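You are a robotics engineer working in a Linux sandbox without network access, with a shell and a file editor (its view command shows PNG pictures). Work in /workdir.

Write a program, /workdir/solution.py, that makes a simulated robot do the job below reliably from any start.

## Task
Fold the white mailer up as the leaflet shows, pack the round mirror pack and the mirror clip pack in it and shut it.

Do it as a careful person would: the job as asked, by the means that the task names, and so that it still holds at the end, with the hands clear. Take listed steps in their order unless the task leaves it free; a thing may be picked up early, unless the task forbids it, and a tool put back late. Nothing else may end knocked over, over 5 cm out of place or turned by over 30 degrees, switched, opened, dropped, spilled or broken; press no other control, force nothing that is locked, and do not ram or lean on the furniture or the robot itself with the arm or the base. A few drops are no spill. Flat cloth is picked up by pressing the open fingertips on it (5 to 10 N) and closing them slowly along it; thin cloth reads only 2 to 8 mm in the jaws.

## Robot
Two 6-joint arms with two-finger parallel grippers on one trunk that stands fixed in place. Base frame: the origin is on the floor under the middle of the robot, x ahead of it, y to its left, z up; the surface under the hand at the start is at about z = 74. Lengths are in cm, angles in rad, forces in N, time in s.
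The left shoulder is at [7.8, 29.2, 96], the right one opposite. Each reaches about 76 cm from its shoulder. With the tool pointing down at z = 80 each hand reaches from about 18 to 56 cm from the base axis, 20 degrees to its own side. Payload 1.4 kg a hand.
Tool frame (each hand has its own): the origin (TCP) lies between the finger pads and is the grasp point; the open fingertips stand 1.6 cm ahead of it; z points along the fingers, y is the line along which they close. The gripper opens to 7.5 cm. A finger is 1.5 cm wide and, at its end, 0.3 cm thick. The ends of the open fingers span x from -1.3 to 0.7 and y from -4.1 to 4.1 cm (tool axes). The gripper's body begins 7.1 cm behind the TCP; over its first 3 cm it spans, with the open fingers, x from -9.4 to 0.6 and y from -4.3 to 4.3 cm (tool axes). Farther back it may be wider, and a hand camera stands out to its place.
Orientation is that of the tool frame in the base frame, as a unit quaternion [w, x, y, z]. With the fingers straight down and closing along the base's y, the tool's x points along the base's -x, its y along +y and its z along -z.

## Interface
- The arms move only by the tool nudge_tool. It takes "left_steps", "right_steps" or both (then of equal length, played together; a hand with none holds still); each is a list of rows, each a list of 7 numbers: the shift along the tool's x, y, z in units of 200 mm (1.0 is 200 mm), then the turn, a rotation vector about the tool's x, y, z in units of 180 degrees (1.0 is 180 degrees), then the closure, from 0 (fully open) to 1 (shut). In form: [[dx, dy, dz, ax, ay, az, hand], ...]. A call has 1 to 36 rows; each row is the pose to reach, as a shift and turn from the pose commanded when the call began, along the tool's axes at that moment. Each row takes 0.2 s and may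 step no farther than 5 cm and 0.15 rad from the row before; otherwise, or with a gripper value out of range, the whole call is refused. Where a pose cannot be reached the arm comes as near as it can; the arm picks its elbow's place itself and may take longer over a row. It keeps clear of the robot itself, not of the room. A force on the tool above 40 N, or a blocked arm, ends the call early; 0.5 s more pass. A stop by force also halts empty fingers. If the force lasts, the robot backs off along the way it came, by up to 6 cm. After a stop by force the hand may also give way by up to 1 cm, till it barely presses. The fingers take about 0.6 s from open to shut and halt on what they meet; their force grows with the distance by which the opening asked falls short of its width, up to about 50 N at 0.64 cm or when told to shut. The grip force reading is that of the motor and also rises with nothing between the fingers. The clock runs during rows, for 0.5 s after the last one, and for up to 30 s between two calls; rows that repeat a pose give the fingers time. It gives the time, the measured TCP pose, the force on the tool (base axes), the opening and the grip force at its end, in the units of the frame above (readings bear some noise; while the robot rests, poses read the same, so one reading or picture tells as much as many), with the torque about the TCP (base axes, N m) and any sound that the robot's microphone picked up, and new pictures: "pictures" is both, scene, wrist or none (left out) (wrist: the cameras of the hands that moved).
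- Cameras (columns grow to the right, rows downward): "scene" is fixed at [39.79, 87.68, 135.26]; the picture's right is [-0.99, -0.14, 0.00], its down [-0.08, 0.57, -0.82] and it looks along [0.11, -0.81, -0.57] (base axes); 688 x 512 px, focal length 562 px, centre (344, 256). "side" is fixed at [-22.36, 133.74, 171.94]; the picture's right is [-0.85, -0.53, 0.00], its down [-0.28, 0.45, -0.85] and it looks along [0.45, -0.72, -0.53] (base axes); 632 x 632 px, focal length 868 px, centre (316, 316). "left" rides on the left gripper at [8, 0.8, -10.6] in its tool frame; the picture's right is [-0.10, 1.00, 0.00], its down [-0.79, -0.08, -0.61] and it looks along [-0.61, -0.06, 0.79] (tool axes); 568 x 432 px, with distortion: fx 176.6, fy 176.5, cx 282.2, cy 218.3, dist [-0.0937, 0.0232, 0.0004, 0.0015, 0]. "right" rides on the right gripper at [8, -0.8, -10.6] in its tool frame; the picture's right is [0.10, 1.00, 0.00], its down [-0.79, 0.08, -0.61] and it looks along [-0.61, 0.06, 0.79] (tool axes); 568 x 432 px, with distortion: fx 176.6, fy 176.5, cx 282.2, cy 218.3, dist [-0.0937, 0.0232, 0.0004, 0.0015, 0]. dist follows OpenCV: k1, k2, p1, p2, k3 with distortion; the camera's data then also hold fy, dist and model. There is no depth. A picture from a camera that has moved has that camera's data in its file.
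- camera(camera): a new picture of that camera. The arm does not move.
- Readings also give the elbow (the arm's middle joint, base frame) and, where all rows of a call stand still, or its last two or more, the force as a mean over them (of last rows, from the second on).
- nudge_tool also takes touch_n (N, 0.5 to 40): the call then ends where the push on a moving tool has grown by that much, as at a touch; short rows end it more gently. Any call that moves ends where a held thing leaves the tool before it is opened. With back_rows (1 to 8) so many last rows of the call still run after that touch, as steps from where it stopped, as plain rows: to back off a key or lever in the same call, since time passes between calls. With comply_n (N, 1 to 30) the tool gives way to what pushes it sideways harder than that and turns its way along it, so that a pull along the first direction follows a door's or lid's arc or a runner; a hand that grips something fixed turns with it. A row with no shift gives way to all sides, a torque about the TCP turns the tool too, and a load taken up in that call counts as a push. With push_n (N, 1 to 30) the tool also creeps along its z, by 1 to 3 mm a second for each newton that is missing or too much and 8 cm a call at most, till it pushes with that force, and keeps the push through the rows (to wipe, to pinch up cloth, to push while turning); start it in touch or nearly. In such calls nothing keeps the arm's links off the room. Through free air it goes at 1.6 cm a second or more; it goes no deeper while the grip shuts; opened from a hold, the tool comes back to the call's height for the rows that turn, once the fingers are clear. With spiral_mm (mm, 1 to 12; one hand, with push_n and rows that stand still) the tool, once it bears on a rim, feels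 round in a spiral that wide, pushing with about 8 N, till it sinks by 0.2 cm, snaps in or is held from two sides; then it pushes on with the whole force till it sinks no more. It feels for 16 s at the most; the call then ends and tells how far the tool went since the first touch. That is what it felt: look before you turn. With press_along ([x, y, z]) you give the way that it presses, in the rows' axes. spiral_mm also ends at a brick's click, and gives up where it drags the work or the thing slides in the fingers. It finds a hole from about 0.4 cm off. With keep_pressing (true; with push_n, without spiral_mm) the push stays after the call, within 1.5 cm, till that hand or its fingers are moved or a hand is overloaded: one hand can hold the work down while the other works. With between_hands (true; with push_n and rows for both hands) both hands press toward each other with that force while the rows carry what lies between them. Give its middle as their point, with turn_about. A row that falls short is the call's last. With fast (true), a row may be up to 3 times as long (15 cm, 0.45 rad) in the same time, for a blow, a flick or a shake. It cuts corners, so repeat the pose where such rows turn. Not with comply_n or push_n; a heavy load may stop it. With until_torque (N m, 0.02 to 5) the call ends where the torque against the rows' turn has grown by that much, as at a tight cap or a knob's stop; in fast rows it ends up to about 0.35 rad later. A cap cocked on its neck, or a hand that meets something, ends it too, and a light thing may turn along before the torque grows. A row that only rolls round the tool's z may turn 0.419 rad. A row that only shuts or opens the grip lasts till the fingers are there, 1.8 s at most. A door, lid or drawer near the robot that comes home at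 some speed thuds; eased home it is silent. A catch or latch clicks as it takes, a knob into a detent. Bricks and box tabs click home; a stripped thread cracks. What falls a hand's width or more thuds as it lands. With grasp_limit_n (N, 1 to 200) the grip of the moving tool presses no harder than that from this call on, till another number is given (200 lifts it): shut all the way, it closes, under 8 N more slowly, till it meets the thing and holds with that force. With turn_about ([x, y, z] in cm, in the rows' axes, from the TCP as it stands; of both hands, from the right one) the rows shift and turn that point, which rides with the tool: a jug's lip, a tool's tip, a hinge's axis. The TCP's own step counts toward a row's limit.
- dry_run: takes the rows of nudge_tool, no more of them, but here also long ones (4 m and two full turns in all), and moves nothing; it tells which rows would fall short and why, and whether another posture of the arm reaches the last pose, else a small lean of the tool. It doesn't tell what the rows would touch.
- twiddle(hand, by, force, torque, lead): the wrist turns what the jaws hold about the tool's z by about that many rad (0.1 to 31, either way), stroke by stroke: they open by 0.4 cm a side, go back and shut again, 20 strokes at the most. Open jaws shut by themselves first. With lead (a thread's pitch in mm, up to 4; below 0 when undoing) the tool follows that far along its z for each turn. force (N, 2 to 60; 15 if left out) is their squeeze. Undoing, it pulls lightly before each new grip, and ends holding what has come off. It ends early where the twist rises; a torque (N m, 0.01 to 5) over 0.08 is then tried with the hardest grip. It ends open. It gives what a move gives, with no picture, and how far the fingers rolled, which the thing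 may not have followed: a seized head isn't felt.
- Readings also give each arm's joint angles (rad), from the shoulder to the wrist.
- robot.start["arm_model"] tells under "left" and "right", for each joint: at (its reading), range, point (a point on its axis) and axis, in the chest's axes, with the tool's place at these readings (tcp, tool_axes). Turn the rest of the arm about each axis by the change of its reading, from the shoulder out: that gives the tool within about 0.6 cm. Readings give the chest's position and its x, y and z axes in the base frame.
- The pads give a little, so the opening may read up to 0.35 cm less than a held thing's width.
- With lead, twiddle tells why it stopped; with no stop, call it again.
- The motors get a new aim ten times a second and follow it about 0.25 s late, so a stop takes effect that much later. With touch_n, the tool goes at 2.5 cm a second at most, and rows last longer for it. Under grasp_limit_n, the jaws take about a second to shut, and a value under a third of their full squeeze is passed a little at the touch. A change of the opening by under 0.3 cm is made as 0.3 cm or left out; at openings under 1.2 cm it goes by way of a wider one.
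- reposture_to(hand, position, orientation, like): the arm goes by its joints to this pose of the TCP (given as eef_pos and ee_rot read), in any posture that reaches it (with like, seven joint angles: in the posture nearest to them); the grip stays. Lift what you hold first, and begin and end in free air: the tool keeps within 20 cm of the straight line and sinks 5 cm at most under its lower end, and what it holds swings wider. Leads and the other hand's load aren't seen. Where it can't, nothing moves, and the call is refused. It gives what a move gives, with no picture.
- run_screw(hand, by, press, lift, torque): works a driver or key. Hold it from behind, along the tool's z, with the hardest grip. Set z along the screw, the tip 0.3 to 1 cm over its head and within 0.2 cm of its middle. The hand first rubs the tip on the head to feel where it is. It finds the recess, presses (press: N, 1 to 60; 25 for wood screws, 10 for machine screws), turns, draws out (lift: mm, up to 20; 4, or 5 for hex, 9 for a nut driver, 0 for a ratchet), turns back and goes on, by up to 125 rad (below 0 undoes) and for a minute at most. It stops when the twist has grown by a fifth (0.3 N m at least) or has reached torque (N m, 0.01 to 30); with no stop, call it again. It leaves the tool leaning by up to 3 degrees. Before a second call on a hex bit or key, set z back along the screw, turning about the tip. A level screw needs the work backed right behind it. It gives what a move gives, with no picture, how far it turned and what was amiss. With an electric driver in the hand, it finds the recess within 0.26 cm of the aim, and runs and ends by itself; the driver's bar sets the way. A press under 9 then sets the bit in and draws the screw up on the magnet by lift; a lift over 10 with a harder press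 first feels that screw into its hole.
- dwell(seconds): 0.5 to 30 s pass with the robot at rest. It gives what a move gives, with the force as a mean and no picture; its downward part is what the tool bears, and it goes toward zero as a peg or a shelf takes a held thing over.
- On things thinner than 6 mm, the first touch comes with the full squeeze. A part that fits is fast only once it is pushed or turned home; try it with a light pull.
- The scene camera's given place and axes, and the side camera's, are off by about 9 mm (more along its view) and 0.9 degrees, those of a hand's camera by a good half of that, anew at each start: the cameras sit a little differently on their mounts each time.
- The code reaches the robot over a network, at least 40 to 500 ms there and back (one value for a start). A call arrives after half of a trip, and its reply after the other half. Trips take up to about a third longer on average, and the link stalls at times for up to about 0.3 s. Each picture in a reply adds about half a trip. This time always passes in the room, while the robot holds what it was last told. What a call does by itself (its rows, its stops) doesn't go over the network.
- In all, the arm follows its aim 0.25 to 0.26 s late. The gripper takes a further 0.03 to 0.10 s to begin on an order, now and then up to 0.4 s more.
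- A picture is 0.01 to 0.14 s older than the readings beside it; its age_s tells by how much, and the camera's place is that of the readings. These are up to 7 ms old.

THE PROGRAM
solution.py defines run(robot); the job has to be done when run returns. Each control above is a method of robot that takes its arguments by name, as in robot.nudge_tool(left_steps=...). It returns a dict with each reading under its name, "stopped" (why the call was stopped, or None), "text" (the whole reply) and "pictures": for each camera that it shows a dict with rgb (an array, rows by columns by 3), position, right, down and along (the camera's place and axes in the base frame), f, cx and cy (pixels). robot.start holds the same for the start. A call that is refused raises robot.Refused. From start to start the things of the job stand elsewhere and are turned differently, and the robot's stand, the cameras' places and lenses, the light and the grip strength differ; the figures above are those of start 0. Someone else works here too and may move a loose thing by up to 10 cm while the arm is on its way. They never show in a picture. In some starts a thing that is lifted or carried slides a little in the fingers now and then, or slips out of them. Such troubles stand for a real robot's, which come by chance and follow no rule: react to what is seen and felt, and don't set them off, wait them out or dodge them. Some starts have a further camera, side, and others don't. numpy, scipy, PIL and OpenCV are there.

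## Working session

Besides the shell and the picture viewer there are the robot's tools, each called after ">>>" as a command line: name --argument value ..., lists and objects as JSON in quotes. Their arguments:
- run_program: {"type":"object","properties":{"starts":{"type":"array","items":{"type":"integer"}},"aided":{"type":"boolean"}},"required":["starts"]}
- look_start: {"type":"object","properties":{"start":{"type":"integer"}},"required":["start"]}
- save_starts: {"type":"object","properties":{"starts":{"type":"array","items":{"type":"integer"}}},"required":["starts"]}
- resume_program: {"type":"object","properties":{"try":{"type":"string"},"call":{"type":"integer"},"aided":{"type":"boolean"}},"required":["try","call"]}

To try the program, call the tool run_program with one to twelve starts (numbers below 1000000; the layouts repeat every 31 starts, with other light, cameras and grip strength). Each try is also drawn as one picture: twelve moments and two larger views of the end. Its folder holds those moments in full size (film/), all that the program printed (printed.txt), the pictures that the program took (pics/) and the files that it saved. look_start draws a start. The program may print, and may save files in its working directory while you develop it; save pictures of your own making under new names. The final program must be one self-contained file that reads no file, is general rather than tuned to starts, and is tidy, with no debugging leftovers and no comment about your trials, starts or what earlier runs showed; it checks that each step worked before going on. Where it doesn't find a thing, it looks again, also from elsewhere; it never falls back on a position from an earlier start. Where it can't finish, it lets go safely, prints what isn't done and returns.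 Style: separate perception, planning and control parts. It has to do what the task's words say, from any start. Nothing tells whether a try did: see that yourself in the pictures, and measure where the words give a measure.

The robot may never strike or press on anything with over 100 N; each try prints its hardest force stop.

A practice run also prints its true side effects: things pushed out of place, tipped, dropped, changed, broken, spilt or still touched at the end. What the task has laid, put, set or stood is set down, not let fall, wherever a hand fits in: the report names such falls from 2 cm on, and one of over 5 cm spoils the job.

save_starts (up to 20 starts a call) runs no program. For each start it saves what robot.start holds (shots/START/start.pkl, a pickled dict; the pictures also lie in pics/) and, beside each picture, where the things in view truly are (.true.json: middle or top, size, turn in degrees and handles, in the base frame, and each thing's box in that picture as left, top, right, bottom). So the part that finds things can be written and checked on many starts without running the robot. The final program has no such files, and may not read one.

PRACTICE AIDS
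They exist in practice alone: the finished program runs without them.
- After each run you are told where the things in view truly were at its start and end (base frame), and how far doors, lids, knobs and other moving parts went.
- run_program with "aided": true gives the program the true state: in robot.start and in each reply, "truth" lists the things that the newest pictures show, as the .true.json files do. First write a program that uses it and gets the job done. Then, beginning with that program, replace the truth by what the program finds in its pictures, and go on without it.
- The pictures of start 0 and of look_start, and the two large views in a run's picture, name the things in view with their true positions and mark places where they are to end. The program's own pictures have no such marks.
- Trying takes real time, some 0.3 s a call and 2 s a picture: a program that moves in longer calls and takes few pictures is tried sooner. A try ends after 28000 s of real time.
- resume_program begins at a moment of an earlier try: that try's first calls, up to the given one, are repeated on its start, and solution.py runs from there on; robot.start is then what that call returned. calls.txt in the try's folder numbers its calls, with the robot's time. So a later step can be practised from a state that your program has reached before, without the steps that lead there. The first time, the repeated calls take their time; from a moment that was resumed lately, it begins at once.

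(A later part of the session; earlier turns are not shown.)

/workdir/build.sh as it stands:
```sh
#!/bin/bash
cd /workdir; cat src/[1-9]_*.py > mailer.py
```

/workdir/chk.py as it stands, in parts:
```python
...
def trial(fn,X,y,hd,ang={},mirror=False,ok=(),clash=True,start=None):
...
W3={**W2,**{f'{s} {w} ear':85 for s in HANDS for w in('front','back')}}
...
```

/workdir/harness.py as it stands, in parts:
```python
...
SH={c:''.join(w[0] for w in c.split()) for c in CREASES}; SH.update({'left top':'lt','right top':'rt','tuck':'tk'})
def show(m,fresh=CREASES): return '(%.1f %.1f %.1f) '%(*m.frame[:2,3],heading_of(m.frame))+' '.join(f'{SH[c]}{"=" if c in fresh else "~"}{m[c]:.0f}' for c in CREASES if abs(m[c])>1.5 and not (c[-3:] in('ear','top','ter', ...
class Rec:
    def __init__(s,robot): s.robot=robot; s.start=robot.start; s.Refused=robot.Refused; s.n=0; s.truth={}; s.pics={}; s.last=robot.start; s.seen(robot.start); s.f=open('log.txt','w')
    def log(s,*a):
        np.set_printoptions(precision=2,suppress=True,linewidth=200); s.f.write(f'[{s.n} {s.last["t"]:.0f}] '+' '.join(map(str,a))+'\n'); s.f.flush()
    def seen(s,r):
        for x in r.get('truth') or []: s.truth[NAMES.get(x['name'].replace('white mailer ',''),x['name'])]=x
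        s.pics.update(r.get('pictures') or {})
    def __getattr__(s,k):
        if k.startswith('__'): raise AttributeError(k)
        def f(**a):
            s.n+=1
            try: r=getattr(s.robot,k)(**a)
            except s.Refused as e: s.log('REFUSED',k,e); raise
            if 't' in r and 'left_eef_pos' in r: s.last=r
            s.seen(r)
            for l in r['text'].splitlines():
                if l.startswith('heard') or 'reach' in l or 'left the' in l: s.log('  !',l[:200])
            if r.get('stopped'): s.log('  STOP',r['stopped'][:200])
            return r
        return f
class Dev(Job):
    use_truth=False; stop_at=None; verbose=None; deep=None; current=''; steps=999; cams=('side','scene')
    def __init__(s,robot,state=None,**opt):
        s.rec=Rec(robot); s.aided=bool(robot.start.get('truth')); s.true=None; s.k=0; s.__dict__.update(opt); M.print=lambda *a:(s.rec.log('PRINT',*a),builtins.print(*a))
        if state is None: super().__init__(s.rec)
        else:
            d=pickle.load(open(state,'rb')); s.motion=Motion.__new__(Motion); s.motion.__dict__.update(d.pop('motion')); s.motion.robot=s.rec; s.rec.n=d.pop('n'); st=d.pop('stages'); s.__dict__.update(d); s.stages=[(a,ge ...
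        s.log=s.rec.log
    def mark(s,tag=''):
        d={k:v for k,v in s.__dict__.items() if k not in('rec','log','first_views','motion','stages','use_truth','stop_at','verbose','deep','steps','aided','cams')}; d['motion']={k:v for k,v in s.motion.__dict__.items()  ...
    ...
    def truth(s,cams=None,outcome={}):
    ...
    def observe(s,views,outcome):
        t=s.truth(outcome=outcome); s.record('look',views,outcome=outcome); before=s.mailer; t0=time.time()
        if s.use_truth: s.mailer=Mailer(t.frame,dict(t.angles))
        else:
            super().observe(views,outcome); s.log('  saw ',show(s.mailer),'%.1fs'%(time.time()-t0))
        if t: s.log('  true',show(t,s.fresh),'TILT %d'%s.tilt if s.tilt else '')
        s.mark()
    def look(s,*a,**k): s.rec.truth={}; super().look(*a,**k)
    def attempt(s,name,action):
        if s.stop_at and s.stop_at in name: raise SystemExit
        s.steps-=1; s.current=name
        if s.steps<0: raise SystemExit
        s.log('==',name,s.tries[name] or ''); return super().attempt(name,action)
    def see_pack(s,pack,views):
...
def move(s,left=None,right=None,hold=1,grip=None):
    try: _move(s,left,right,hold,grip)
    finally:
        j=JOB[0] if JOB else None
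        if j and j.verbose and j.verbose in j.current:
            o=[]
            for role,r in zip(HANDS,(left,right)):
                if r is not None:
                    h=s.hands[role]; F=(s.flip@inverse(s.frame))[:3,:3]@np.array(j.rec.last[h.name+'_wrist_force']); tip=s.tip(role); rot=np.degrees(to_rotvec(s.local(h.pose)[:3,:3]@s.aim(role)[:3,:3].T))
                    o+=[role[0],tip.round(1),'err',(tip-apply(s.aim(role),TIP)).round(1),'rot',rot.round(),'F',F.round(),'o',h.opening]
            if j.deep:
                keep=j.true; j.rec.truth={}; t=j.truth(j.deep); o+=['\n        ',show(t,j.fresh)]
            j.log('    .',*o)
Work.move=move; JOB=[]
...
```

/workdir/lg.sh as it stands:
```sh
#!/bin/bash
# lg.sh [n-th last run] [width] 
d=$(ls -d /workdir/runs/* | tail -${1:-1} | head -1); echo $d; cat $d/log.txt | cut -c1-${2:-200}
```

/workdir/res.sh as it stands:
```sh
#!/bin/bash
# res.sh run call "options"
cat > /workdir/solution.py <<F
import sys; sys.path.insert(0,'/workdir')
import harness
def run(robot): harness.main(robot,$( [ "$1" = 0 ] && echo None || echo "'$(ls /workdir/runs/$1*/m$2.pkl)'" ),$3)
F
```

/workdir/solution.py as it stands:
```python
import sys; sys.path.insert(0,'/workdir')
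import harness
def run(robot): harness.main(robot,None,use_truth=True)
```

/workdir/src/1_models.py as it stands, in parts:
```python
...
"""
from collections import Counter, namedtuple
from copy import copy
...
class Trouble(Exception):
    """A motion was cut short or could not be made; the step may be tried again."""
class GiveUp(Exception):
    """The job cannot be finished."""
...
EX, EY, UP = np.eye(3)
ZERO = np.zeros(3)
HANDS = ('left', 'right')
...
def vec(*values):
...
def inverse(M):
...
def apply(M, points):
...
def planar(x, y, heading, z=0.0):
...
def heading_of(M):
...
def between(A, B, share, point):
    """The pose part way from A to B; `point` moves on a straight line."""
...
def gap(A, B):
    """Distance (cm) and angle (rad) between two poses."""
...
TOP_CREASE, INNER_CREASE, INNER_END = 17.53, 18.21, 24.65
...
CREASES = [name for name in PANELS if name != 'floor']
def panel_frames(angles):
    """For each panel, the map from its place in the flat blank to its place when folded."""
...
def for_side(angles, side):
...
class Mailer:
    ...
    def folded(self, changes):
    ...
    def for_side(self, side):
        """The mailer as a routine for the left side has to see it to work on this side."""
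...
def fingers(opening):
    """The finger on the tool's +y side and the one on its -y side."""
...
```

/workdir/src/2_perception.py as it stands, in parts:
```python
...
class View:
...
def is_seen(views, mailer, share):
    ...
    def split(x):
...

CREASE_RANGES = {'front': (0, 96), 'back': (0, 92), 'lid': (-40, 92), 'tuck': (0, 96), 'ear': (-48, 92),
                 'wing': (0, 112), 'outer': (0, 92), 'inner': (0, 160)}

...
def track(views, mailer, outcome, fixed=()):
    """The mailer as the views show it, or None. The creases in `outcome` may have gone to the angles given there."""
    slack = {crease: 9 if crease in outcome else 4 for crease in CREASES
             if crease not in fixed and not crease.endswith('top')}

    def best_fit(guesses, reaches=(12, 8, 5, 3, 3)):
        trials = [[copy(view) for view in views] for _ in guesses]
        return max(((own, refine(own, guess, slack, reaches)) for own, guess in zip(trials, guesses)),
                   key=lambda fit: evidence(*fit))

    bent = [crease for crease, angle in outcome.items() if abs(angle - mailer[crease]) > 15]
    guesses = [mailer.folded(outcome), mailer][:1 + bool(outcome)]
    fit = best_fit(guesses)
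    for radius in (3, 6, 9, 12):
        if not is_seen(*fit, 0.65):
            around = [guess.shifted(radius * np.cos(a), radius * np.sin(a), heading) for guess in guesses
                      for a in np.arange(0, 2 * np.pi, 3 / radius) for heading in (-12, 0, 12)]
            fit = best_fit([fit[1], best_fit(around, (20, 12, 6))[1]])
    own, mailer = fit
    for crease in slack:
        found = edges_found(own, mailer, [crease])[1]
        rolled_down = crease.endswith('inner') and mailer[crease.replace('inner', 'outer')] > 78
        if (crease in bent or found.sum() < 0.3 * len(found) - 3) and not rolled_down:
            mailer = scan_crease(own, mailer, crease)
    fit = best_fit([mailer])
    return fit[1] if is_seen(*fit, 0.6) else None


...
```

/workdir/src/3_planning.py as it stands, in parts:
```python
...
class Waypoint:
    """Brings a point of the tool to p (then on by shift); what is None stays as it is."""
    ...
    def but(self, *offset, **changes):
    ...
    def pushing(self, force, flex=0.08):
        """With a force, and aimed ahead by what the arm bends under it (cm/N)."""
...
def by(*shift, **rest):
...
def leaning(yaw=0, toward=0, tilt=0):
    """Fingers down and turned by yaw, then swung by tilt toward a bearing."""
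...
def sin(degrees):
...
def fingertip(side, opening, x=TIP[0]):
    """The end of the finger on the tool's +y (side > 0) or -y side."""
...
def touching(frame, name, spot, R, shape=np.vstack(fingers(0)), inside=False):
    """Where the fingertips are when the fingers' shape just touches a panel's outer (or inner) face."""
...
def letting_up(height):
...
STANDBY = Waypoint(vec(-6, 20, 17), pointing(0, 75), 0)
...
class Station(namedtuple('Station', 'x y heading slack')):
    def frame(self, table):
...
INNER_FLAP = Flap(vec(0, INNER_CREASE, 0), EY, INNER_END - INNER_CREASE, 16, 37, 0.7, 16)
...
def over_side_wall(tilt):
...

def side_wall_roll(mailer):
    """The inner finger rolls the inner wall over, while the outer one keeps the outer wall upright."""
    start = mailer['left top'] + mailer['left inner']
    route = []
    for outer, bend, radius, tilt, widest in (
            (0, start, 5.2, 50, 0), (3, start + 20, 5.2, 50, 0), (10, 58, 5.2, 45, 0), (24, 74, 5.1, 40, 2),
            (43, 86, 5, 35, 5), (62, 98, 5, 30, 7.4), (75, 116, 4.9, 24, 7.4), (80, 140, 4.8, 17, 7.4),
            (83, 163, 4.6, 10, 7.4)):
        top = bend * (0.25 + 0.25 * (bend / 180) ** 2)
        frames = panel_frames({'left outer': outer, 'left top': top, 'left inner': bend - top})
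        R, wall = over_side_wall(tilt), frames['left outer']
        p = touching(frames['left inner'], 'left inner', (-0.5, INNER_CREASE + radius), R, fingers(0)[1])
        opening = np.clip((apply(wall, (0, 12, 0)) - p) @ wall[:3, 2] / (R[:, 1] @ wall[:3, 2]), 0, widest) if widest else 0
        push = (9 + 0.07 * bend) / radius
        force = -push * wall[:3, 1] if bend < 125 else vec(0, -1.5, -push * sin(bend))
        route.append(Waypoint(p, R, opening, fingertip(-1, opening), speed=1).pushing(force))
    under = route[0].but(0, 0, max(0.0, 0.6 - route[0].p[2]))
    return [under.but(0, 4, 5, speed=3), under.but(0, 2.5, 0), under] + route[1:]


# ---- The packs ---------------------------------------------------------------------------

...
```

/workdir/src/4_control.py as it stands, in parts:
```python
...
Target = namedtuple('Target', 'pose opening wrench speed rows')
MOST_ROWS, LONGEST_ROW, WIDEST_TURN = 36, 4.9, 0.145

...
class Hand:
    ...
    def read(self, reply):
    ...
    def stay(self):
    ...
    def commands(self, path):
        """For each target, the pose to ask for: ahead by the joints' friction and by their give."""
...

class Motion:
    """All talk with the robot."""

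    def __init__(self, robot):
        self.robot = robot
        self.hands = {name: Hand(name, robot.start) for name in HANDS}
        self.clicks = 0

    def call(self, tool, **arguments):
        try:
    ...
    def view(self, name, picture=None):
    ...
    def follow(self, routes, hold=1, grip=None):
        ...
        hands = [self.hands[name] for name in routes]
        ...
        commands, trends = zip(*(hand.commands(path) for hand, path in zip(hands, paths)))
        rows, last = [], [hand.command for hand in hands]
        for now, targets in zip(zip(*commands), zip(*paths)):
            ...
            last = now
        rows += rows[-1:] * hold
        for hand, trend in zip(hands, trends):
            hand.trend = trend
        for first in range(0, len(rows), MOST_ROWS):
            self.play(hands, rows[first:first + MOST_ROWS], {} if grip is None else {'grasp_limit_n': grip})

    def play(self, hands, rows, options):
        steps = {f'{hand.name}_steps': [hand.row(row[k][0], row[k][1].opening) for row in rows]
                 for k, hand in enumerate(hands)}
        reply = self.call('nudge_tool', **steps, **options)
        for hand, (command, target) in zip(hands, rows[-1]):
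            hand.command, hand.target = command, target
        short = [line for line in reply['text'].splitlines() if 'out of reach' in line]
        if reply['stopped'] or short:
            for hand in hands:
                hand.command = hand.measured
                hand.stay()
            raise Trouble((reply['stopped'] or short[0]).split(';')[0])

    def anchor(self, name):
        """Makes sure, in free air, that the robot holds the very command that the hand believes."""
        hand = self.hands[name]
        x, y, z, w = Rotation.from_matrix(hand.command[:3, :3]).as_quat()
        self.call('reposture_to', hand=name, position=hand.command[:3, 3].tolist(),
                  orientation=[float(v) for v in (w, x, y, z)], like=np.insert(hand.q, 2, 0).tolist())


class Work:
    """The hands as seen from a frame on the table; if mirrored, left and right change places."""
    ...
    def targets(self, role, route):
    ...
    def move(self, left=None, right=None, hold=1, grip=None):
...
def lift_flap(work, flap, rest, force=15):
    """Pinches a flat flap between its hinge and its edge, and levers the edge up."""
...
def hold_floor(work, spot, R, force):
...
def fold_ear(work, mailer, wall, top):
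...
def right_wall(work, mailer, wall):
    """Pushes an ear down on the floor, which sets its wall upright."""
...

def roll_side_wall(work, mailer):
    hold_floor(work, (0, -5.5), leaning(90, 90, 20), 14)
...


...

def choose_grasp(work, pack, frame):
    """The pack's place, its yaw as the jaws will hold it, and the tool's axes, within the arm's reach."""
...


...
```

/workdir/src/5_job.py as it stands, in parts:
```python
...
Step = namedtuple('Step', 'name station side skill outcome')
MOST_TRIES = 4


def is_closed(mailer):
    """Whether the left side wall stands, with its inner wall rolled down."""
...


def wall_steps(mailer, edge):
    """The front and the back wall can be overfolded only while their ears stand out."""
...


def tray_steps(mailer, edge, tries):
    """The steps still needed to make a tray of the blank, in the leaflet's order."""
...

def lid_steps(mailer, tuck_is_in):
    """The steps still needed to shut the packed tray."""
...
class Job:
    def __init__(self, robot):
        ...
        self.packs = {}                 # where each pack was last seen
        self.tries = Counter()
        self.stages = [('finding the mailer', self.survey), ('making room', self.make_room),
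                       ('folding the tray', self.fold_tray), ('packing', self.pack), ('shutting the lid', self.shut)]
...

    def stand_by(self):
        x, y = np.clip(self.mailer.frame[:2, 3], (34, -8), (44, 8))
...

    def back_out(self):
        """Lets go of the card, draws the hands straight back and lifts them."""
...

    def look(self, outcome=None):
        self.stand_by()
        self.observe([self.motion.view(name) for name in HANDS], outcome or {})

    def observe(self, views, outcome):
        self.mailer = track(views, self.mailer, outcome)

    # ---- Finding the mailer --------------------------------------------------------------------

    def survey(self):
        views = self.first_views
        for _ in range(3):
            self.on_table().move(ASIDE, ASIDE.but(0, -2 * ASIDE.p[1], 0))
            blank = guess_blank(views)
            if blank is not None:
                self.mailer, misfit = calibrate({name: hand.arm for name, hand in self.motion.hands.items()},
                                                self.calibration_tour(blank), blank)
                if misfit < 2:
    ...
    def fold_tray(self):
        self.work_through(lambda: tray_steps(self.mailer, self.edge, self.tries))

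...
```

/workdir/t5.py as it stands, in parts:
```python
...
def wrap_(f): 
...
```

```bash
cd /workdir && python3 - <<'F'
p='src/2_perception.py'; s=open(p).read()
s=s.replace("""    fit = best_fit([mailer])
    return fit[1] if is_seen(*fit, 0.6) else None
""","""    own, mailer = best_fit([mailer])
    plausible = {crease: np.clip(mailer[crease], *CREASE_RANGES[crease.split()[-1]]) for crease in slack}
    return mailer.folded(plausible) if is_seen(own, mailer, 0.6) else None
""")
s=s.replace("""CREASE_RANGES = {'front': (0, 96), 'back': (0, 92), 'lid': (-40, 92), 'tuck': (0, 96), 'ear': (-48, 92),
                 'wing': (0, 112), 'outer': (0, 92), 'inner': (0, 160)}""","""CREASE_RANGES = {'front': (0, 100), 'back': (0, 92), 'lid': (-40, 92), 'tuck': (0, 96), 'ear': (-48, 92),
                 'wing': (0, 112), 'outer': (0, 92), 'inner': (0, 160)}""")
open(p,'w').write(s)

p='src/4_control.py'; s=open(p).read()
old=s[s.index("        rows, last = [], [hand.command for hand in hands]"):s.index("    def anchor(")]
new='''        for hand, trend in zip(hands, trends):
            hand.trend = trend
        rows = [Row(*pair) for pair in zip(zip(*commands), zip(*paths))]
        rows += rows[-1:] * hold
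        while rows:
            rows = within_limits([hand.command for hand in hands], rows)
            rows = rows[self.play(hands, rows[:MOST_ROWS], {} if grip is None else {'grasp_limit_n': grip}):]

    def play(self, hands, rows, options):
        """Sends rows to the robot, and tells how many of them are done."""
        steps = {f'{hand.name}_steps': [hand.row(row.commands[k], row.targets[k].opening) for row in rows]
                 for k, hand in enumerate(hands)}
        reply = self.call('nudge_tool', **steps, **options)
        reason = reply['stopped'] or next((line for line in reply['text'].splitlines() if 'out of reach' in line), '')
        slip = re.search(r'row (\\d+).*left the tool', reason)
        done = int(slip[1]) if slip else len(rows)
        for hand, command, target in zip(hands, *rows[done - 1]):
            hand.command, hand.target = hand.measured if reason else command, target
        # Card that slides off open jaws is reported like a dropped load, and does no harm.
        if reason and not (slip and any(hand.target.opening > 0.5 for hand in hands)):
            for hand in hands:
                hand.stay()
            raise Trouble(reason.split(';')[0])
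        return done

'''
s=s.replace(old,new)
s=s.replace('''class Motion:
''','''def within_limits(last, rows):
    """The rows, with more put in wherever a command steps too far from the one before."""
    steps = []
    for row in rows:
        parts = np.max([np.divide(gap(a, b), (LONGEST_ROW, WIDEST_TURN)) for a, b in zip(last, row.commands)])
        steps += [row._replace(commands=[between(a, b, u, ZERO) for a, b in zip(last, row.commands)])
                  for u in np.linspace(0, 1, int(parts) + 2)[1:]]
        last = row.commands
    return steps


class Motion:
''')
s=s.replace("MOST_ROWS, LONGEST_ROW","Row = namedtuple('Row', 'commands targets')\nMOST_ROWS, LONGEST_ROW",1)
old=s[s.index("def roll_side_wall("):s.index("def choose_grasp(")]
new='''def seat_side_wall(work):
    """A low, hard pinch brings the tabs over their slots; under a light one the wall can sink into them."""
    work.move([Waypoint(vec(-0.3, 10.1, 2.5), over_side_wall(2), 3.4, speed=0.8), Waypoint(vec(-0.3, 10.1, 0.8), speed=0.6)])
    work.move([Waypoint(vec(-0.3, 10.5, 0.8), opening=1.1, rows=8), Waypoint(opening=0, rows=3)], hold=6, grip=45)
    work.move(Waypoint(speed=1), hold=8, grip=7)
    work.move(Waypoint(force=-10 * UP, speed=1), hold=5)
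    work.move(Waypoint(force=-10 * UP, speed=1), hold=8, grip=4)
    work.move(Waypoint(speed=1))
    work.move(Waypoint(opening=3), hold=3)
    work.move(Waypoint(vec(0, 10.35, 9.5), speed=1.5))


def press_side_wall(work):
    work.move(Waypoint(vec(0, 10.35, 9.5), over_side_wall(2), 0), hold=8, grip=20)
    work.move([Waypoint(vec(0, 10.45, 7.1), speed=0.5), Waypoint(force=-20 * UP, speed=0.7)])
    work.move([Waypoint(speed=1.5), by(0, 0, 4)])


def close_side_wall(work, mailer):
    """Rolls a side wall over the ears and presses it down; tells whether its tabs clicked home."""
    clicks = work.motion.clicks
    hold_floor(work, (0, -5.5), leaning(90, 90, 20), 14)
    approach, roll = side_wall_roll(mailer)
    work.move(approach, grip=30)
    work.move(roll)
    seat_side_wall(work)
    press_side_wall(work)
    work.move(right=letting_up(10))
    return work.motion.clicks > clicks


'''
s=s.replace(old,new)
open(p,'w').write(s)

p='src/3_planning.py'; s=open(p).read()
old=s[s.index("def side_wall_roll("):s.index("# ---- The packs ----")]
new='''ROLL_STAGES = (     # outer wall, bend of the inner wall, the finger's place on it, tilt of the hand, widest opening
    (0, 13, 5.2, 50, 0), (3, 33, 5.2, 50, 0), (10, 58, 5.2, 45, 0), (24, 74, 5.1, 40, 2), (43, 86, 5, 35, 5),
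    (62, 98, 5, 30, 7.4), (75, 116, 4.9, 24, 7.4), (80, 140, 4.8, 17, 7.4), (83, 163, 4.6, 10, 7.4))


def bend_of(mailer):
    return mailer['left top'] + mailer['left inner']


def side_wall_roll(mailer):
    """The inner finger rolls the inner wall over, while the outer one keeps the outer wall upright.

    Gives the approach and the roll, both from the stage at which the wall stands."""
    def at(outer, bend, radius, tilt, widest, share=1.0, off=0.0):
        top = bend * (0.25 + 0.25 * (bend / 180) ** 2)
        frames = panel_frames({'left outer': outer, 'left top': top, 'left inner': bend - top})
        R, wall, inner = over_side_wall(tilt), frames['left outer'], frames['left inner']
        p = touching(inner, 'left inner', (-0.5, INNER_CREASE + radius), R, fingers(0)[1]) - off * inner[:3, 2]
        opening = np.clip((apply(wall, (0, 12, 0)) - p) @ wall[:3, 2] / (R[:, 1] @ wall[:3, 2]), 0, widest) if widest else 0
        push = share * (9 + 0.07 * bend) / radius
        force = -push * wall[:3, 1] if bend < 125 else vec(0, -1.5, -push * sin(bend))
        return Waypoint(p, R, opening, fingertip(-1, opening), speed=1).pushing(force)

    outer, bend = mailer['left outer'], bend_of(mailer)
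    ahead = [stage for stage in ROLL_STAGES if stage[0] + stage[1] > outer + bend + 10]
    if outer > 78:
        return [Waypoint(vec(-0.3, 9, 11), over_side_wall(2), 7)], [Waypoint(vec(-0.3, 9, 5), speed=1)]
    if outer + bend > 45:
        first = at(outer, bend, *ahead[0][2:], share=0, off=1.5)
        return [first.but(0, 4, 4, speed=3), first], [at(*stage) for stage in ahead]
    first = at(outer, bend, *ROLL_STAGES[0][2:])
    first = first.but(0, 0, max(0.0, 0.6 - first.p[2]))
    return [first.but(0, 4, 5, speed=3), first.but(0, 2.5, 0), first], [at(*stage) for stage in ahead]


'''
s=s.replace(old,new)
open(p,'w').write(s)

p='src/1_models.py'; s=open(p).read()
s=s.replace("from collections import","import re\nfrom collections import")
open(p,'w').write(s)

p='src/5_job.py'; s=open(p).read()
old=s[s.index("def is_closed("):s.index("def wall_steps(")]
s=s.replace(old,'''SIDE_WALL = {f'left {panel}': 90 for panel in ('outer', 'top', 'inner', 'front ear', 'back ear')}


''').replace("MOST_TRIES = 4\n\n\n","MOST_TRIES = 5\n")
old=s[s.index("def tray_steps("):s.index("def lid_steps(")]
new='''def tray_steps(mailer, edge, latched, tries):
    """The steps still needed to make a tray of the blank, in the leaflet's order."""
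    open_sides = [side for side in HANDS if side not in latched]
    if max(mailer[name] for name in CREASES if name.endswith('ear')) < 40:
        yield from wall_steps(mailer, edge)
    for side in open_sides:
        for wall in ('front', 'back'):
            if mailer[f'{side} {wall} ear'] < 70 and mailer[f'{side} outer'] < 20:
                yield Step(f'folding the {side} {wall} ear', 'tray', side,
                           lambda w, m, n, wall=wall: fold_ear(w, m, wall, 135 + 4 * n), {f'left {wall} ear': 84})
    for side in open_sides:
        if mailer[f'{side} outer'] + bend_of(mailer.for_side(side)) < 8:
            yield Step(f'lifting the {side} wall', 'tray', side, lambda w, m, n: lift_flap(w, INNER_FLAP, 5 + 5 * n),
                       {'left inner': 13})
        for wall in ('back', 'front'):
            if not latched and mailer[wall] < 87 and tries[f'righting the {wall} wall'] <= tries[f'closing the {side} wall']:
                yield Step(f'righting the {wall} wall', 'tray', side, lambda w, m, n, wall=wall: right_wall(w, m, wall), {wall: 90})
        yield Step(f'closing the {side} wall', 'tray', side, lambda w, m, n, side=side: close_side_wall(w, m) and latched.add(side),
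                   {'front': 89, 'back': 89, **SIDE_WALL})


'''
s=s.replace(old,new)
s=s.replace("""        self.tries = Counter()
""","""        self.latched = set()            # the sides whose tabs have clicked home
        self.tries = Counter()
""")
s=s.replace("tray_steps(self.mailer, self.edge, self.tries)","tray_steps(self.mailer, self.edge, self.latched, self.tries)")
old=s[s.index("    def stand_by(self):"):s.index("    def back_out(")]
s=s.replace(old,'''    def stand_by(self, *offset):
        x, y = np.clip(self.mailer.frame[:2, 3], (34, -8), (44, 8))
        waypoint = STANDBY.but(*offset)
        Work(self.motion, planar(x, y, 0, self.table)).move(waypoint, waypoint.but(0, -2 * waypoint.p[1], 0), hold=2)

''')
old=s[s.index("    def look(self"):s.index("    # ---- Finding the mailer")]
s=s.replace(old,'''    def look(self, outcome=None):
        """Brings the mailer's place and angles up to date."""
        for offset in (ZERO, (0, 3, 7), (-2, -3, 3)):
            self.stand_by(*offset)
            if self.observe([self.motion.view(name) for name in HANDS], outcome or {}):
                return
        raise GiveUp('the mailer is lost from sight')

    def observe(self, views, outcome):
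        fixed = {crease: angle for side in self.latched for crease, angle in for_side(SIDE_WALL, side).items()}
        if len(self.latched) == 2:
            fixed['front'] = 89
        seen = track(views, self.mailer.folded(fixed), outcome, fixed)
        self.mailer = seen or self.mailer
        return seen is not None

''')
open(p,'w').write(s)

p='harness.py'; s=open(p).read()
s=s.replace("""        if s.use_truth: s.mailer=Mailer(t.frame,dict(t.angles))
        else:
            super().observe(views,outcome); s.log('  saw ',show(s.mailer),'%.1fs'%(time.time()-t0))
        if t: s.log('  true',show(t,s.fresh),'TILT %d'%s.tilt if s.tilt else '')
        s.mark()
""","""        ok=super().observe(views,outcome); m=s.mailer; o=[show(m,changed(before,m)) if ok else 'LOST']
        if t:
            E=inverse(t.frame)@m.frame; bad=[f'{SH[c]}={t[c]:.0f}' for c in s.fresh if abs(m[c]-t[c])>4.5 and c[-3:] not in('top','ner')]+[f'{h[0]}bend={b:.0f}' for h in HANDS for a,b in [[x[h+' top']+x[h+' inner'] for x in (m,t)]] if abs(a-b)>5 and h+' top' in s.fresh]
            if np.linalg.norm(E[:2,3])>0.35 or abs(heading_of(E))>1: bad.append('off(%.1f %.1f %.1f)'%(*E[:2,3],heading_of(E)))
            if s.tilt: bad.append('TILT %d'%s.tilt)
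            if bad: o+=['| TRUE',*bad]
        s.log('  ',*o,'%.0fs'%(time.time()-t0) if time.time()-t0>6 else ''); s.mark(); return ok
""")
s=s.replace("class Rec:","def changed(a,b): return [c for c in CREASES if abs(a[c]-b[c])>2.5]\nclass Rec:")
s=s.replace("""' '.join(f'{SH[c]}{"=" if c in fresh else "~"}{m[c]:.0f}' for c in CREASES if abs(m[c])>1.5 and not (c[-3:] in('ear','top','ter','ner') and 86<m[c]<94))""","""' '.join(f'{SH[c]}={m[c]:.0f}' for c in fresh if fresh is not CREASES or abs(m[c])>1.5)""")
s=s.replace("s.__dict__.update(d); s.stages","s.latched=set(opt.get('latched',())); s.__dict__.update(d); s.stages")
s=s.replace("""t=j.truth(j.deep); o+=['\\n        ',show(t,j.fresh)]""","""t=j.truth(j.deep); o+=['\\n        ',show(t,[c for c in j.fresh if abs(t[c]-keep[c])>0.5])]""")
open(p,'w').write(s)
F
./build.sh; cat t8.py | head -80; cat t11.py
```

```text
from chk import *
import mailer as M, json, glob
from multiprocessing import Pool
def truth(s):
    t={}
    for f in glob.glob(f'shots/{s}/pics/*.true.json'):
        d=json.load(open(f)); d=d if isinstance(d,list) else d.get('things',d)
        for x in d: t[x['name']]=x
    return t
OK={'lifting a wing':('wing',),'raising the back':('left wing',),'front wall':('front',),'front ear':('front ear',),'back ear':('back ear',),'closing':('left','right'),'wing':('wing','lid'),'tuck':('tuck',),'lid':('lid','tuck','front','back'),'moving the mailer':('front',)}
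class FJ(Job):
    def __init__(s,n,edge,only):
        s.f=Fake(); s.f.camera=lambda camera:dict(text='',pictures=ST['pictures']); super().__init__(s.f); t=truth(n); m=t['white mailer']; s.mailer=Mailer(planar(*m['centre'][:2],m['yaw']+90,74)); s.edge=edge; s.out=[]
        s.packs={p:planar(*t[p.name]['centre'][:2],t[p.name]['yaw'],74) for p in PACKS}; s.only=only; s.name='start'; s.m0=s.mailer
    def flush(s,name):
        ok=sum([v for k,v in OK.items() if k in s.name],()); r=report(s.f,None if 'moving the mailer' in s.name else s.m0,ok,every=3) if s.f.rows else ''
        if r: s.out.append(f'{s.name}: {r}')
        s.f.rows=[]; s.name=name; s.m0=s.mailer
    def survey(s):
        M.sight_blank=lambda *a:None; s.on_table().move(ASIDE, ASIDE.but(0, -2 * ASIDE.p[1], 0)); s.calibration_tour(s.mailer)
    def observe(s,views,outcome): s.mailer=s.mailer.folded(outcome); s.flush('after '+s.name)
    def see_pack(s,pack,views): return True
    def attempt(s,name,action):
        if s.only and s.only in name: s.flush(name); raise SystemExit
        s.flush(name); s.tries[name]+=1
        try: action()
        except Trouble as t: s.out.append(f'{name}: TROUBLE {t} @{len(s.f.rows)}')
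        if s.tries[name]>2: raise SystemExit
M.check_hold=lambda *a:None
M.free_ground=lambda v,t,edge:(GRID_X>edge)&(GRID_X<edge+45)&(np.abs(GRID_Y)<66)
class NoView:
    def __init__(s,*a): pass
M.View=NoView
E=pickle.load(open('v/edges.pkl','rb')) if glob.glob('v/edges.pkl') else None
def job(a):
    j=FJ(a[0],E[a[0]],a[1])
    try: j.run()
    except SystemExit: pass
    j.flush(''); return a[0],E[a[0]],j.out
if __name__=='__main__':
    for n,e,o in Pool(2).imap(job,[(n,sys.argv[2] if len(sys.argv)>2 else None) for n in eval(sys.argv[1])]): print(n,"edge",e," | ".join(o).replace("the ","").replace("mirror ",""))
from t5 import *
for wall in ('back','front'):
    for P in ((40,0,0),(38,2.5,-5),(41.5,-2.5,5)): print(wall,P,trial(wrap_(lambda w,m: right_wall(w,m,wall)),*P,{**W3,'back':77,'front':78},ok=(f'left {wall} ear',)))
```

```bash
cd /workdir && sed -i "s/def observe(s,views,outcome): s.mailer=s.mailer.folded(outcome); s.flush('after '+s.name)/def observe(s,views,outcome): s.mailer=s.mailer.folded(outcome); s.latched|={h for h in HANDS if s.mailer[h+' outer']>80}; s.flush('after '+s.name); return True/" t8.py && OMP_NUM_THREADS=1 python3 t8.py "[1,8]"; cat t5.py | head -40; cat > t11.py <<'F'
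from t5 import *
for st in ((0,0,13),(50,43,43),(51,50,50),(52,59,59),(88,75,75),(30,20,20)):
    A={**W3,'left outer':st[0],'left top':st[1],'left inner':st[2]}
    print(st,trial(wrap_(lambda w,m: close_side_wall(w,m)),40,0,0,A,ok=('left',)))
F
python3 t11.py
```

```text
from chk import *
from multiprocessing import Pool
def sb(w,m): stand_by(w.motion,m)
def wrap_(f): 
    def g(w,m): f(w,m); sb(w,m)
    return g
OPS={
'fpinch':(lambda w,m: lift_flap(w,FRONT_FLAP,1),W1,('front',)),
'sweep':(lambda w,m: raise_front_wall(w,m,158),{**W1,'front':11},('front',)),
'ease':(lambda w,m: ease_front_wall(w,79),{**W2,'front':96},('front',)),
'fear':(lambda w,m: fold_ear(w,m,'front',135),W2,('left front ear',)),
'bear':(lambda w,m: fold_ear(w,m,'back',135),{**W3,'left back ear':-41},('left back ear',)),
'ipinch':(lambda w,m: lift_flap(w,INNER_FLAP,1),W3,()),
'roll':(lambda w,m: (roll_side_wall(w,m),press_side_wall(w),w.move(right=letting_up(10))),{**W3,'left inner':13},('left',)),
'tuck':(lambda w,m: (hold_tray(w),crease_by_handle(w,tuck_crease(m,92),40,1),w.move(right=letting_up(10))),TRAY,('tuck',)),
'wing':(lambda w,m: (hold_tray(w),crease_by_handle(w,wing_crease(m),12,1),w.move(right=letting_up(10))),TRAY,('left wing','lid')),
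'flat':(lambda w,m: (hold_tray(w),flatten_wing(w,m,172),w.move(right=letting_up(10))),{**TRAY,'left wing':57,'lid':-18},('left wing','lid')),
}
def job(a): f,ang,ok=OPS[a[0]]; return a,trial(wrap_(f),*a[1:],ang,ok=ok)
if __name__=='__main__':
    L=[(n,*P) for n in sys.argv[1].split(',') for P in eval(sys.argv[2])]
    for a,r in Pool(2).map(job,L): print(*a,r)multiprocessing.pool.RemoteTraceback: 
"""
Traceback (most recent call last):
  File "/workdir/t8.py", line 37, in job
    try: j.run()
         ~~~~~^^
  File "/workdir/mailer.py", line 1797, in run
    self.stages[0][1]()
    ~~~~~~~~~~~~~~~~~^^
  File "/workdir/t8.py", line 20, in survey
    M.sight_blank=lambda *a:None; s.on_table().move(ASIDE, ASIDE.but(0, -2 * ASIDE.p[1], 0)); s.calibration_tour(s.mailer)
                                  ~~~~~~~~~~~~~~~~~^^^^^^^^^^^^^^^^^^^^^^^^^^^^^^^^^^^^^^^^^
  File "/workdir/mailer.py", line 1437, in move
    self.motion.follow(routes, hold, grip)
    ~~~~~~~~~~~~~~~~~~^^^^^^^^^^^^^^^^^^^^
  File "/workdir/mailer.py", line 1373, in follow
    rows = rows[self.play(hands, rows[:MOST_ROWS], {} if grip is None else {'grasp_limit_n': grip}):]
                ~~~~~~~~~^^^^^^^^^^^^^^^^^^^^^^^^^^^^^^^^^^^^^^^^^^^^^^^^^^^^^^^^^^^^^^^^^^^^^^^^^^
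  File "/workdir/chk.py", line 27, in play
    s.robot.T={h.name:[r[k][1].pose for r in rows] for k,h in enumerate(hands)}; return _play(s,hands,rows,o)
                       ^^^^^^^^^^^^
AttributeError: 'numpy.ndarray' object has no attribute 'pose'
"""

The above exception was the direct cause of the following exception:

Traceback (most recent call last):
  File "/workdir/t8.py", line 41, in <module>
    for n,e,o in Pool(2).imap(job,[(n,sys.argv[2] if len(sys.argv)>2 else None) for n in eval(sys.argv[1])]): print(n,"edge",e," | ".join(o).replace("the ","").replace("mirror ",""))
                 ~~~~~~~~~~~~^^^^^^^^^^^^^^^^^^^^^^^^^^^^^^^^^^^^^^^^^^^^^^^^^^^^^^^^^^^^^^^^^^^^^^^^^^^^^^^
AttributeError: 'numpy.ndarray' object has no attribute 'pose'
Traceback (most recent call last):
  File "/workdir/t11.py", line 4, in <module>
    print(st,trial(wrap_(lambda w,m: close_side_wall(w,m)),40,0,0,A,ok=('left',)))
             ~~~~~^^^^^^^^^^^^^^^^^^^^^^^^^^^^^^^^^^^^^^^^^^^^^^^^^^^^^^^^^^^^^^^
  File "/workdir/chk.py", line 66, in trial
    f=Fake(); mo=Motion(f); m=Mailer(planar(X,y,hd,74)).folded(ang); (start or stand_by)(mo,m); f.rows=[]; w=Work(mo,m.frame,mirror)
                                                                     ~~~~~~~~~~~~~~~~~~~^^^^^^
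  File "/workdir/chk.py", line 71, in stand_by
    w=Work(mo,planar(*m.frame[:2,3],0,74)); w.move(Waypoint(vec(-6,20,17),pointing(0,75),0),Waypoint(vec(-6,-20,17),pointing(0,75),0))
                                            ~~~~~~^^^^^^^^^^^^^^^^^^^^^^^^^^^^^^^^^^^^^^^^^^^^^^^^^^^^^^^^^^^^^^^^^^^^^^^^^^^^^^^^^^^^
  File "/workdir/mailer.py", line 1437, in move
    self.motion.follow(routes, hold, grip)
    ~~~~~~~~~~~~~~~~~~^^^^^^^^^^^^^^^^^^^^
  File "/workdir/mailer.py", line 1373, in follow
    rows = rows[self.play(hands, rows[:MOST_ROWS], {} if grip is None else {'grasp_limit_n': grip}):]
                ~~~~~~~~~^^^^^^^^^^^^^^^^^^^^^^^^^^^^^^^^^^^^^^^^^^^^^^^^^^^^^^^^^^^^^^^^^^^^^^^^^^
  File "/workdir/chk.py", line 27, in play
    s.robot.T={h.name:[r[k][1].pose for r in rows] for k,h in enumerate(hands)}; return _play(s,hands,rows,o)
                       ^^^^^^^^^^^^
AttributeError: 'numpy.ndarray' object has no attribute 'pose'
```

```bash
cd /workdir && sed -i 's/\[r\[k\]\[1\].pose for r in rows\]/[r.targets[k].pose for r in rows]/' chk.py && OMP_NUM_THREADS=1 python3 t8.py "[1,8]" 2>&1 | tail -5; python3 t11.py 2>&1 | tail -8
```

```text
The mailer is folded, packed and shut.
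The mailer is folded, packed and shut.
1 edge 22.5 raising back wall: lJ3=2.1 | lifting left wall: lf:lfe=0.1 lf:lbe=0.0 | righting back wall: lf:lbe=0.0 | closing left wall: lbody:lwing=0.0 | lifting right wall: rbody:rwing=0.3 rf:rfe=0.1 rf:rbe=0.0 | packing round pack: lf:back=0.4 lf:lid=0.4 | creasing left wing: rf:front=0.0 rbody:front=0.4 | folding left wing: rf:front=0.0 rbody:front=0.4 lf:tuck=0.2 lbody:lwing=0.2 | creasing right wing: lf:front=0.0 lbody:front=0.4 | folding right wing: lf:front=0.0 lbody:front=0.4 rf:tuck=0.2 rbody:rwing=0.2 | creasing tuck flap: rf:front=0.0 rbody:front=0.4 | lowering lid: lbody:tuck=0.0 lwrist:tuck=0.1 | shutting lid: rbody:tuck=0.0
8 edge 27.0 moving mailer for back: rEXT=0.4 | raising back wall: lJ3=1.5 | lifting left wall: lf:lfe=0.1 lf:lbe=0.0 | righting back wall: lf:lbe=0.0 | closing left wall: lbody:lwing=0.0 | lifting right wall: rbody:rwing=0.3 rf:rfe=0.1 rf:rbe=0.0 | packing round pack: lf:back=0.4 lf:lid=0.4 | creasing left wing: rf:front=0.0 rbody:front=0.4 | folding left wing: rf:front=0.0 rbody:front=0.4 lf:tuck=0.2 lbody:lwing=0.2 | creasing right wing: lf:front=0.0 lbody:front=0.4 | folding right wing: lf:front=0.0 lbody:front=0.4 rf:tuck=0.2 rbody:rwing=0.2 | creasing tuck flap: rf:front=0.0 rbody:front=0.4 | lowering lid: lbody:tuck=0.0 lwrist:tuck=0.1 | shutting lid: rbody:tuck=0.0
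(0, 0, 13) ok
(50, 43, 43) lbody:linner=0.0
(51, 50, 50) lbody:linner=0.1
(52, 59, 59) ok
(88, 75, 75) ok
(30, 20, 20) ok
```

```bash
cd /workdir && ./res.sh 075_start8 322 "latched=['left'],verbose='closing',deep=('side',),steps=2" && cat solution.py | tail -1
```

```text
def run(robot): harness.main(robot,'/workdir/runs/075_start8/m322.pkl',latched=['left'],verbose='closing',deep=('side',),steps=2)
```

>>> resume_program --try "075_start8" --call 322 --aided true

```text
start 8: the program ran to its end; ended at 904 s after 75 calls; force stops 0; side effects: none; picture: runs/076_start8/film.png
truly, at the start (base frame, cm): white mailer middle [46.3, 6.8, 74.1], turned -51.0 degrees; round mirror pack middle [48.7, 37.5, 75.0], turned -66.0 degrees; white mailer inside top [46.6, 7.1, 74.3], turned -51.0 degrees; mirror clip pack middle [47.0, -31.8, 75.0], turned 175.0 degrees; white mailer front wall middle [38.5, 0.6, 74.1], turned to 0.0 degrees (shut 90.0, open 0.0); white mailer right front ear middle [47.0, -9.9, 74.1], turned to -0.0 degrees (shut 90.0, open 0.0); white mailer left front ear middle [30.1, 11.2, 74.1], turned to -0.0 degrees (shut 90.0, open 0.0); white mailer left inner wall middle [32.8, 23.6, 74.1], turned to 0.0 degrees (shut 90.0, open 0.0); white mailer right outer wall middle [55.2, -4.3, 74.1], turned to 0.0 degrees (shut 90.0, open 0.0); white mailer right wall top middle [57.5, -7.1, 74.1], turned to 0.0 degrees (shut 90.0, open 0.0); white mailer left wall top middle [35.1, 20.8, 74.1], turned to 0.0 degrees (shut 90.0, open 0.0); white mailer right inner wall middle [59.7, -10.0, 74.1], turned to 0.0 degrees (shut 90.0, open 0.0); white mailer left outer wall middle [37.4, 17.9, 74.1], turned to 0.0 degrees (shut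 90.0, open 0.0); white mailer left back ear middle [45.6, 23.5, 74.1], turned to 0.0 degrees (shut 90.0, open 0.0); white mailer back wall middle [54.1, 13.1, 74.1], turned to -0.0 degrees (shut 90.0, open 0.0); white mailer right back ear middle [62.4, 2.5, 74.1], turned to 0.0 degrees (shut 90.0, open 0.0)
truly, at the end (base frame, cm): white mailer middle [40.4, 0.7, 74.1], turned -90.0 degrees; round mirror pack middle [40.8, 4.9, 75.3], turned 89.0 degrees; white mailer inside top [40.8, 0.7, 74.3], turned -90.0 degrees; mirror clip pack middle [36.9, -42.9, 75.0], turned -159.0 degrees; white mailer right wall top middle [40.5, -9.9, 80.9], turned to 88.0 degrees (shut 90.0, open 0.0); white mailer right front ear middle [36.8, -9.9, 77.4], turned to 89.6 degrees (shut 90.0, open 0.0); white mailer right outer wall middle [40.5, -10.2, 77.5], turned to 89.6 degrees (shut 90.0, open 0.0); white mailer right inner wall middle [40.5, -9.5, 77.6], turned to 91.4 degrees (shut 90.0, open 0.0); white mailer right lid wing middle [50.7, -11.5, 86.5], turned to -1.5 degrees (shut 90.0, open 0.0); white mailer front wall middle [33.7, 0.6, 77.5], turned to 89.2 degrees (shut 90.0, open 0.0); white mailer lid middle [50.5, 0.7, 86.4], turned to -29.9 degrees (shut 90.0, open 0.0); white mailer back wall middle [47.1, 0.7, 77.5], turned to 89.1 degrees (shut 90.0, open 0.0); white mailer tuck flap middle [55.3, 0.8, 94.6], turned to 0.1 degrees (shut 90.0, open 0.0); white mailer left wall top middle [40.3, 11.2, 80.9], turned to 81.4 degrees (shut 90.0, open 0.0); white mailer left outer wall middle [40.3, 11.5, 77.5], turned to 89.6 degrees (shut 90.0, open 0.0); white mailer left lid wing middle [49.9, 12.9, 86.9], turned to 14.4 degrees (shut 90.0, open 0.0)
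truly, parts that move: white mailer front wall turns from 90 (shut) to 0 (open) degrees: 0 at the start, 0 to 159.3 on the way, 89.2 at the end; white mailer right front ear turns from 90 (shut) to 0 (open) degrees: -0 at the start, -72.1 to 138.2 on the way, 89.6 at the end; white mailer left front ear turns from 90 (shut) to 0 (open) degrees: -0 at the start, -72.1 to 138.1 on the way, 89.6 at the end; white mailer left inner wall turns from 90 (shut) to 0 (open) degrees: 0 at the start, -0.1 to 109.9 on the way, 97.9 at the end; white mailer right outer wall turns from 90 (shut) to 0 (open) degrees: 0 at the start, -0.6 to 90.4 on the way, 89.6 at the end; white mailer right wall top turns from 90 (shut) to 0 (open) degrees: 0 at the start, -1.7 to 99.5 on the way, 88 at the end; white mailer left wall top turns from 90 (shut) to 0 (open) degrees: 0 at the start, -1.5 to 91.4 on the way, 81.4 at the end; white mailer right inner wall turns from 90 (shut) to 0 (open) degrees: 0 at the start, -0.1 to 107.1 on the way, 91.4 at the end
```

```bash
cd /workdir && ./lg.sh 1 150
```

```text
/workdir/runs/076_start8
[327 800]    (40.3 0.2 -0.0) b=90 l=-33 lt=90 li=90 
[327 800] == closing the right wall 
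[329 808]     . r [-0.1 -5.6  0.5] err [-0.1 -0.1  0.5] rot [-0.  0.  0.] F [ 0. -1. 20.] o 0.0 
         (40.3 0.2 0.2) 
[331 813]     . l [-0.6 23.2  0.8] err [-0.1 -0.3  0.2] rot [-1.  0. -0.] F [ 4.  4. -4.] o 0.0 
         (40.3 0.2 0.2) ro=1 rt=2 ri=19
[333 819]     . l [-0.6  9.6  3.5] err [-0.2 -0.4  0.8] rot [-1.  0. -0.] F [-6.  5.  6.] o 2.35 
         (40.3 0.2 0.1) rfe=90 rbe=90 ro=90 rt=100 ri=55
[335 821]     . l [-0.1  9.2  1.3] err [ 0.2 -0.9  0.5] rot [-2. -0. -0.] F [ 0. -1.  4.] o 3.4 
         (40.3 0.2 0.1) ro=89 rt=98 ri=57
[337 825]     . l [-0.1 10.5  1.3] err [ 0.2 -0.   0.5] rot [-1. -0.  0.] F [ 6. -4.  0.] o 0.9 
         (40.3 0.2 0.1) ro=90 rt=73 ri=107
[339 828]     . l [-0.1 10.5  1.3] err [ 0.2 -0.   0.5] rot [-0. -0.  0.] F [ 7. -5. -1.] o 0.9 
         (40.3 0.2 0.1) 
[341 830]     . l [-0.1 10.5  1.1] err [0.2 0.  0.3] rot [-0. -0. -0.] F [-0. -1. 15.] o 0.9 
         (40.3 0.2 0.1) 
[343 833]     . l [-0.1 10.5  1.1] err [0.2 0.  0.3] rot [-0. -0. -0.] F [-0. -1. 16.] o 0.9 
         (40.3 0.2 0.1) 
[345 835]     . l [-0.  10.5  1.3] err [ 0.3 -0.   0.5] rot [-0. -0. -0.] F [-4. -0. -3.] o 0.9 
         (40.3 0.2 0.1) 
[347 836]     . l [ 0.  10.4  1.3] err [ 0.3 -0.1  0.5] rot [-0. -0. -0.] F [-2.  0. -3.] o 3.0 
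         (40.3 0.2 0.1) rt=76 ri=103
[349 839]     . l [ 0.2 10.4  9.6] err [0.2 0.1 0.1] rot [-0.  0. -0.] F [-2.  0. -3.] o 3.0 
         (40.3 0.2 0.1) 
[351 842]     . l [ 0.1 10.4  9.7] err [0.1 0.1 0.2] rot [-0.  0. -0.] F [-1.  1. -2.] o 0.0 
         (40.3 0.2 0.1) 
[352 846]   ! heard: click, click
[353 846]     . l [-0.1 10.6  6.6] err [-0.1  0.2 -0.5] rot [ 0.  0. -0.] F [-2.  0. 20.] o 0.0 
         (40.3 0.2 0.1) f=89 b=89 rt=88 ri=92
[355 849]     . l [ 0.3 10.4 11.4] err [ 0.3 -0.   0.3] rot [-1. -1. -0.] F [-1. -1. -2.] o 0.0 
         (40.3 0.2 0.1) 
[357 852]     . r [ 0.2 -5.3 10.2] err [0.2 0.2 0.2] rot [ 0. -0.  0.] F [-0.  0. -3.] o 0.0 
         (40.3 0.2 0.1) 
[359 856]     . l [-6.  20.1 17. ] err [0.  0.1 0. ] rot [ 0.  0. -0.] F [ 4. -2.  0.] o 0.0 r [ -6. -20.  17.] err [0. 0. 0.] rot [-0. -0. -0.] F [5.
         (40.3 0.2 0.1) 
[363 856]    (40.4 0.2 -0.1) rfe=90 rbe=90 ro=90 rt=90 ri=90 
[365 860]     . l [33.1 40.1 16.2] err [0.1 0.1 0.2] rot [ 0. -0. -0.] F [-3. -2. -1.] o 0.0 
         (40.3 0.2 0.1) 
[366 860]   pack round  [37.16 43.94 74.02] 162 true [37.5  43.72 75.02] 161.0 0
[368 861]     . l [33.2 40.1 16.2] err [0.2 0.1 0.2] rot [ 0. -0. -0.] F [-2. -3. -0.] o 0.0 
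         (40.3 0.2 0.1) 
[370 864]     . l [-6.1 20.  16.9] err [-0.1  0.  -0.1] rot [ 0.  0. -0.] F [-4.  4. -2.] o 0.0 r [ -6.  -20.1  17. ] err [ 0.  -0.1 -0. ] rot [-0.  0
         (40.3 0.2 0.1) 
[374 864]    (40.4 0.0 -0.2)  
[376 867]     . l [33.1 40.2 16.2] err [0.1 0.2 0.2] rot [ 0. -0.  1.] F [-3. -2. -1.] o 0.0 
         (40.3 0.2 0.1) 
[376 867] == packing the round mirror pack 
[378 870]   pack round  [37.41 43.99 74.02] 160 true [37.5  43.72 75.02] 161.0 0
[387 890]   pack round  [40.84  4.01 74.32] 177 true [40.71  4.39 75.32] 89.0 0
[390 896]   pack mirror [ 35.87 -43.73  74.02] 21 true [ 36.46 -43.38  75.02] 21.0 0
[396 900]    (40.3 0.1 -0.1)  
[397 904] END
```

```bash
cd /workdir && python3 - <<'F'
p='src/4_control.py'; s=open(p).read()
old=s[s.index("def seat_side_wall("):s.index("def press_side_wall(")]
new='''def seat_side_wall(work):
    """A low, hard pinch brings the tabs over their slots; as it slackens, the inner finger drags them in."""
    drag_down = vec(0, 7, -14)
    work.move([Waypoint(vec(-0.3, 10.1, 2.5), over_side_wall(2), 3.4, speed=0.8), Waypoint(vec(-0.3, 10.1, 0.9), speed=0.6)])
    work.move([Waypoint(vec(-0.3, 10.5, 0.9), opening=1.1, rows=8), Waypoint(opening=0, rows=3)], hold=6, grip=45)
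    work.move(by(0, 0, -0.5, force=drag_down, speed=1), hold=3)
    work.move(Waypoint(opening=1.25, force=drag_down), hold=6)
    work.move(Waypoint(opening=3, force=drag_down, rows=4), hold=2)
    work.move([Waypoint(speed=1), Waypoint(vec(0, 10.35, 9.5), speed=1.5)])


'''
s=s.replace(old,new)
open(p,'w').write(s)
p='harness.py'; s=open(p).read()
s=s.replace("o+=['\\n        ',show(t,[c for c in j.fresh if abs(t[c]-keep[c])>0.5])]","o+=['>>',show(t,[c for c in j.fresh if abs(t[c]-keep[c])>0.5])[0 if gap(t.frame,keep.frame)[0]>0.15 or gap(t.frame,keep.frame)[1]>0.01 else show(t,[]).index(')')+1:]]")
s=s.replace("j.verbose in j.current:","j.verbose in j.current and j.inside:").replace("s.log('==',name,s.tries[name] or ''); return super().attempt(name,action)","s.log('==',name,s.tries[name] or ''); s.inside=True; super().attempt(name,action); s.inside=False").replace("current='';","current=''; inside=False;")
s=s.replace("'rot',rot.round(),","*(('rot',rot.round()) if np.abs(rot).max()>1.5 else ()),")
open(p,'w').write(s)
F
./build.sh; ./res.sh 075_start8 322 "latched=['left'],verbose='closing',deep=('side',),steps=1"
```

```text
(no output)
```

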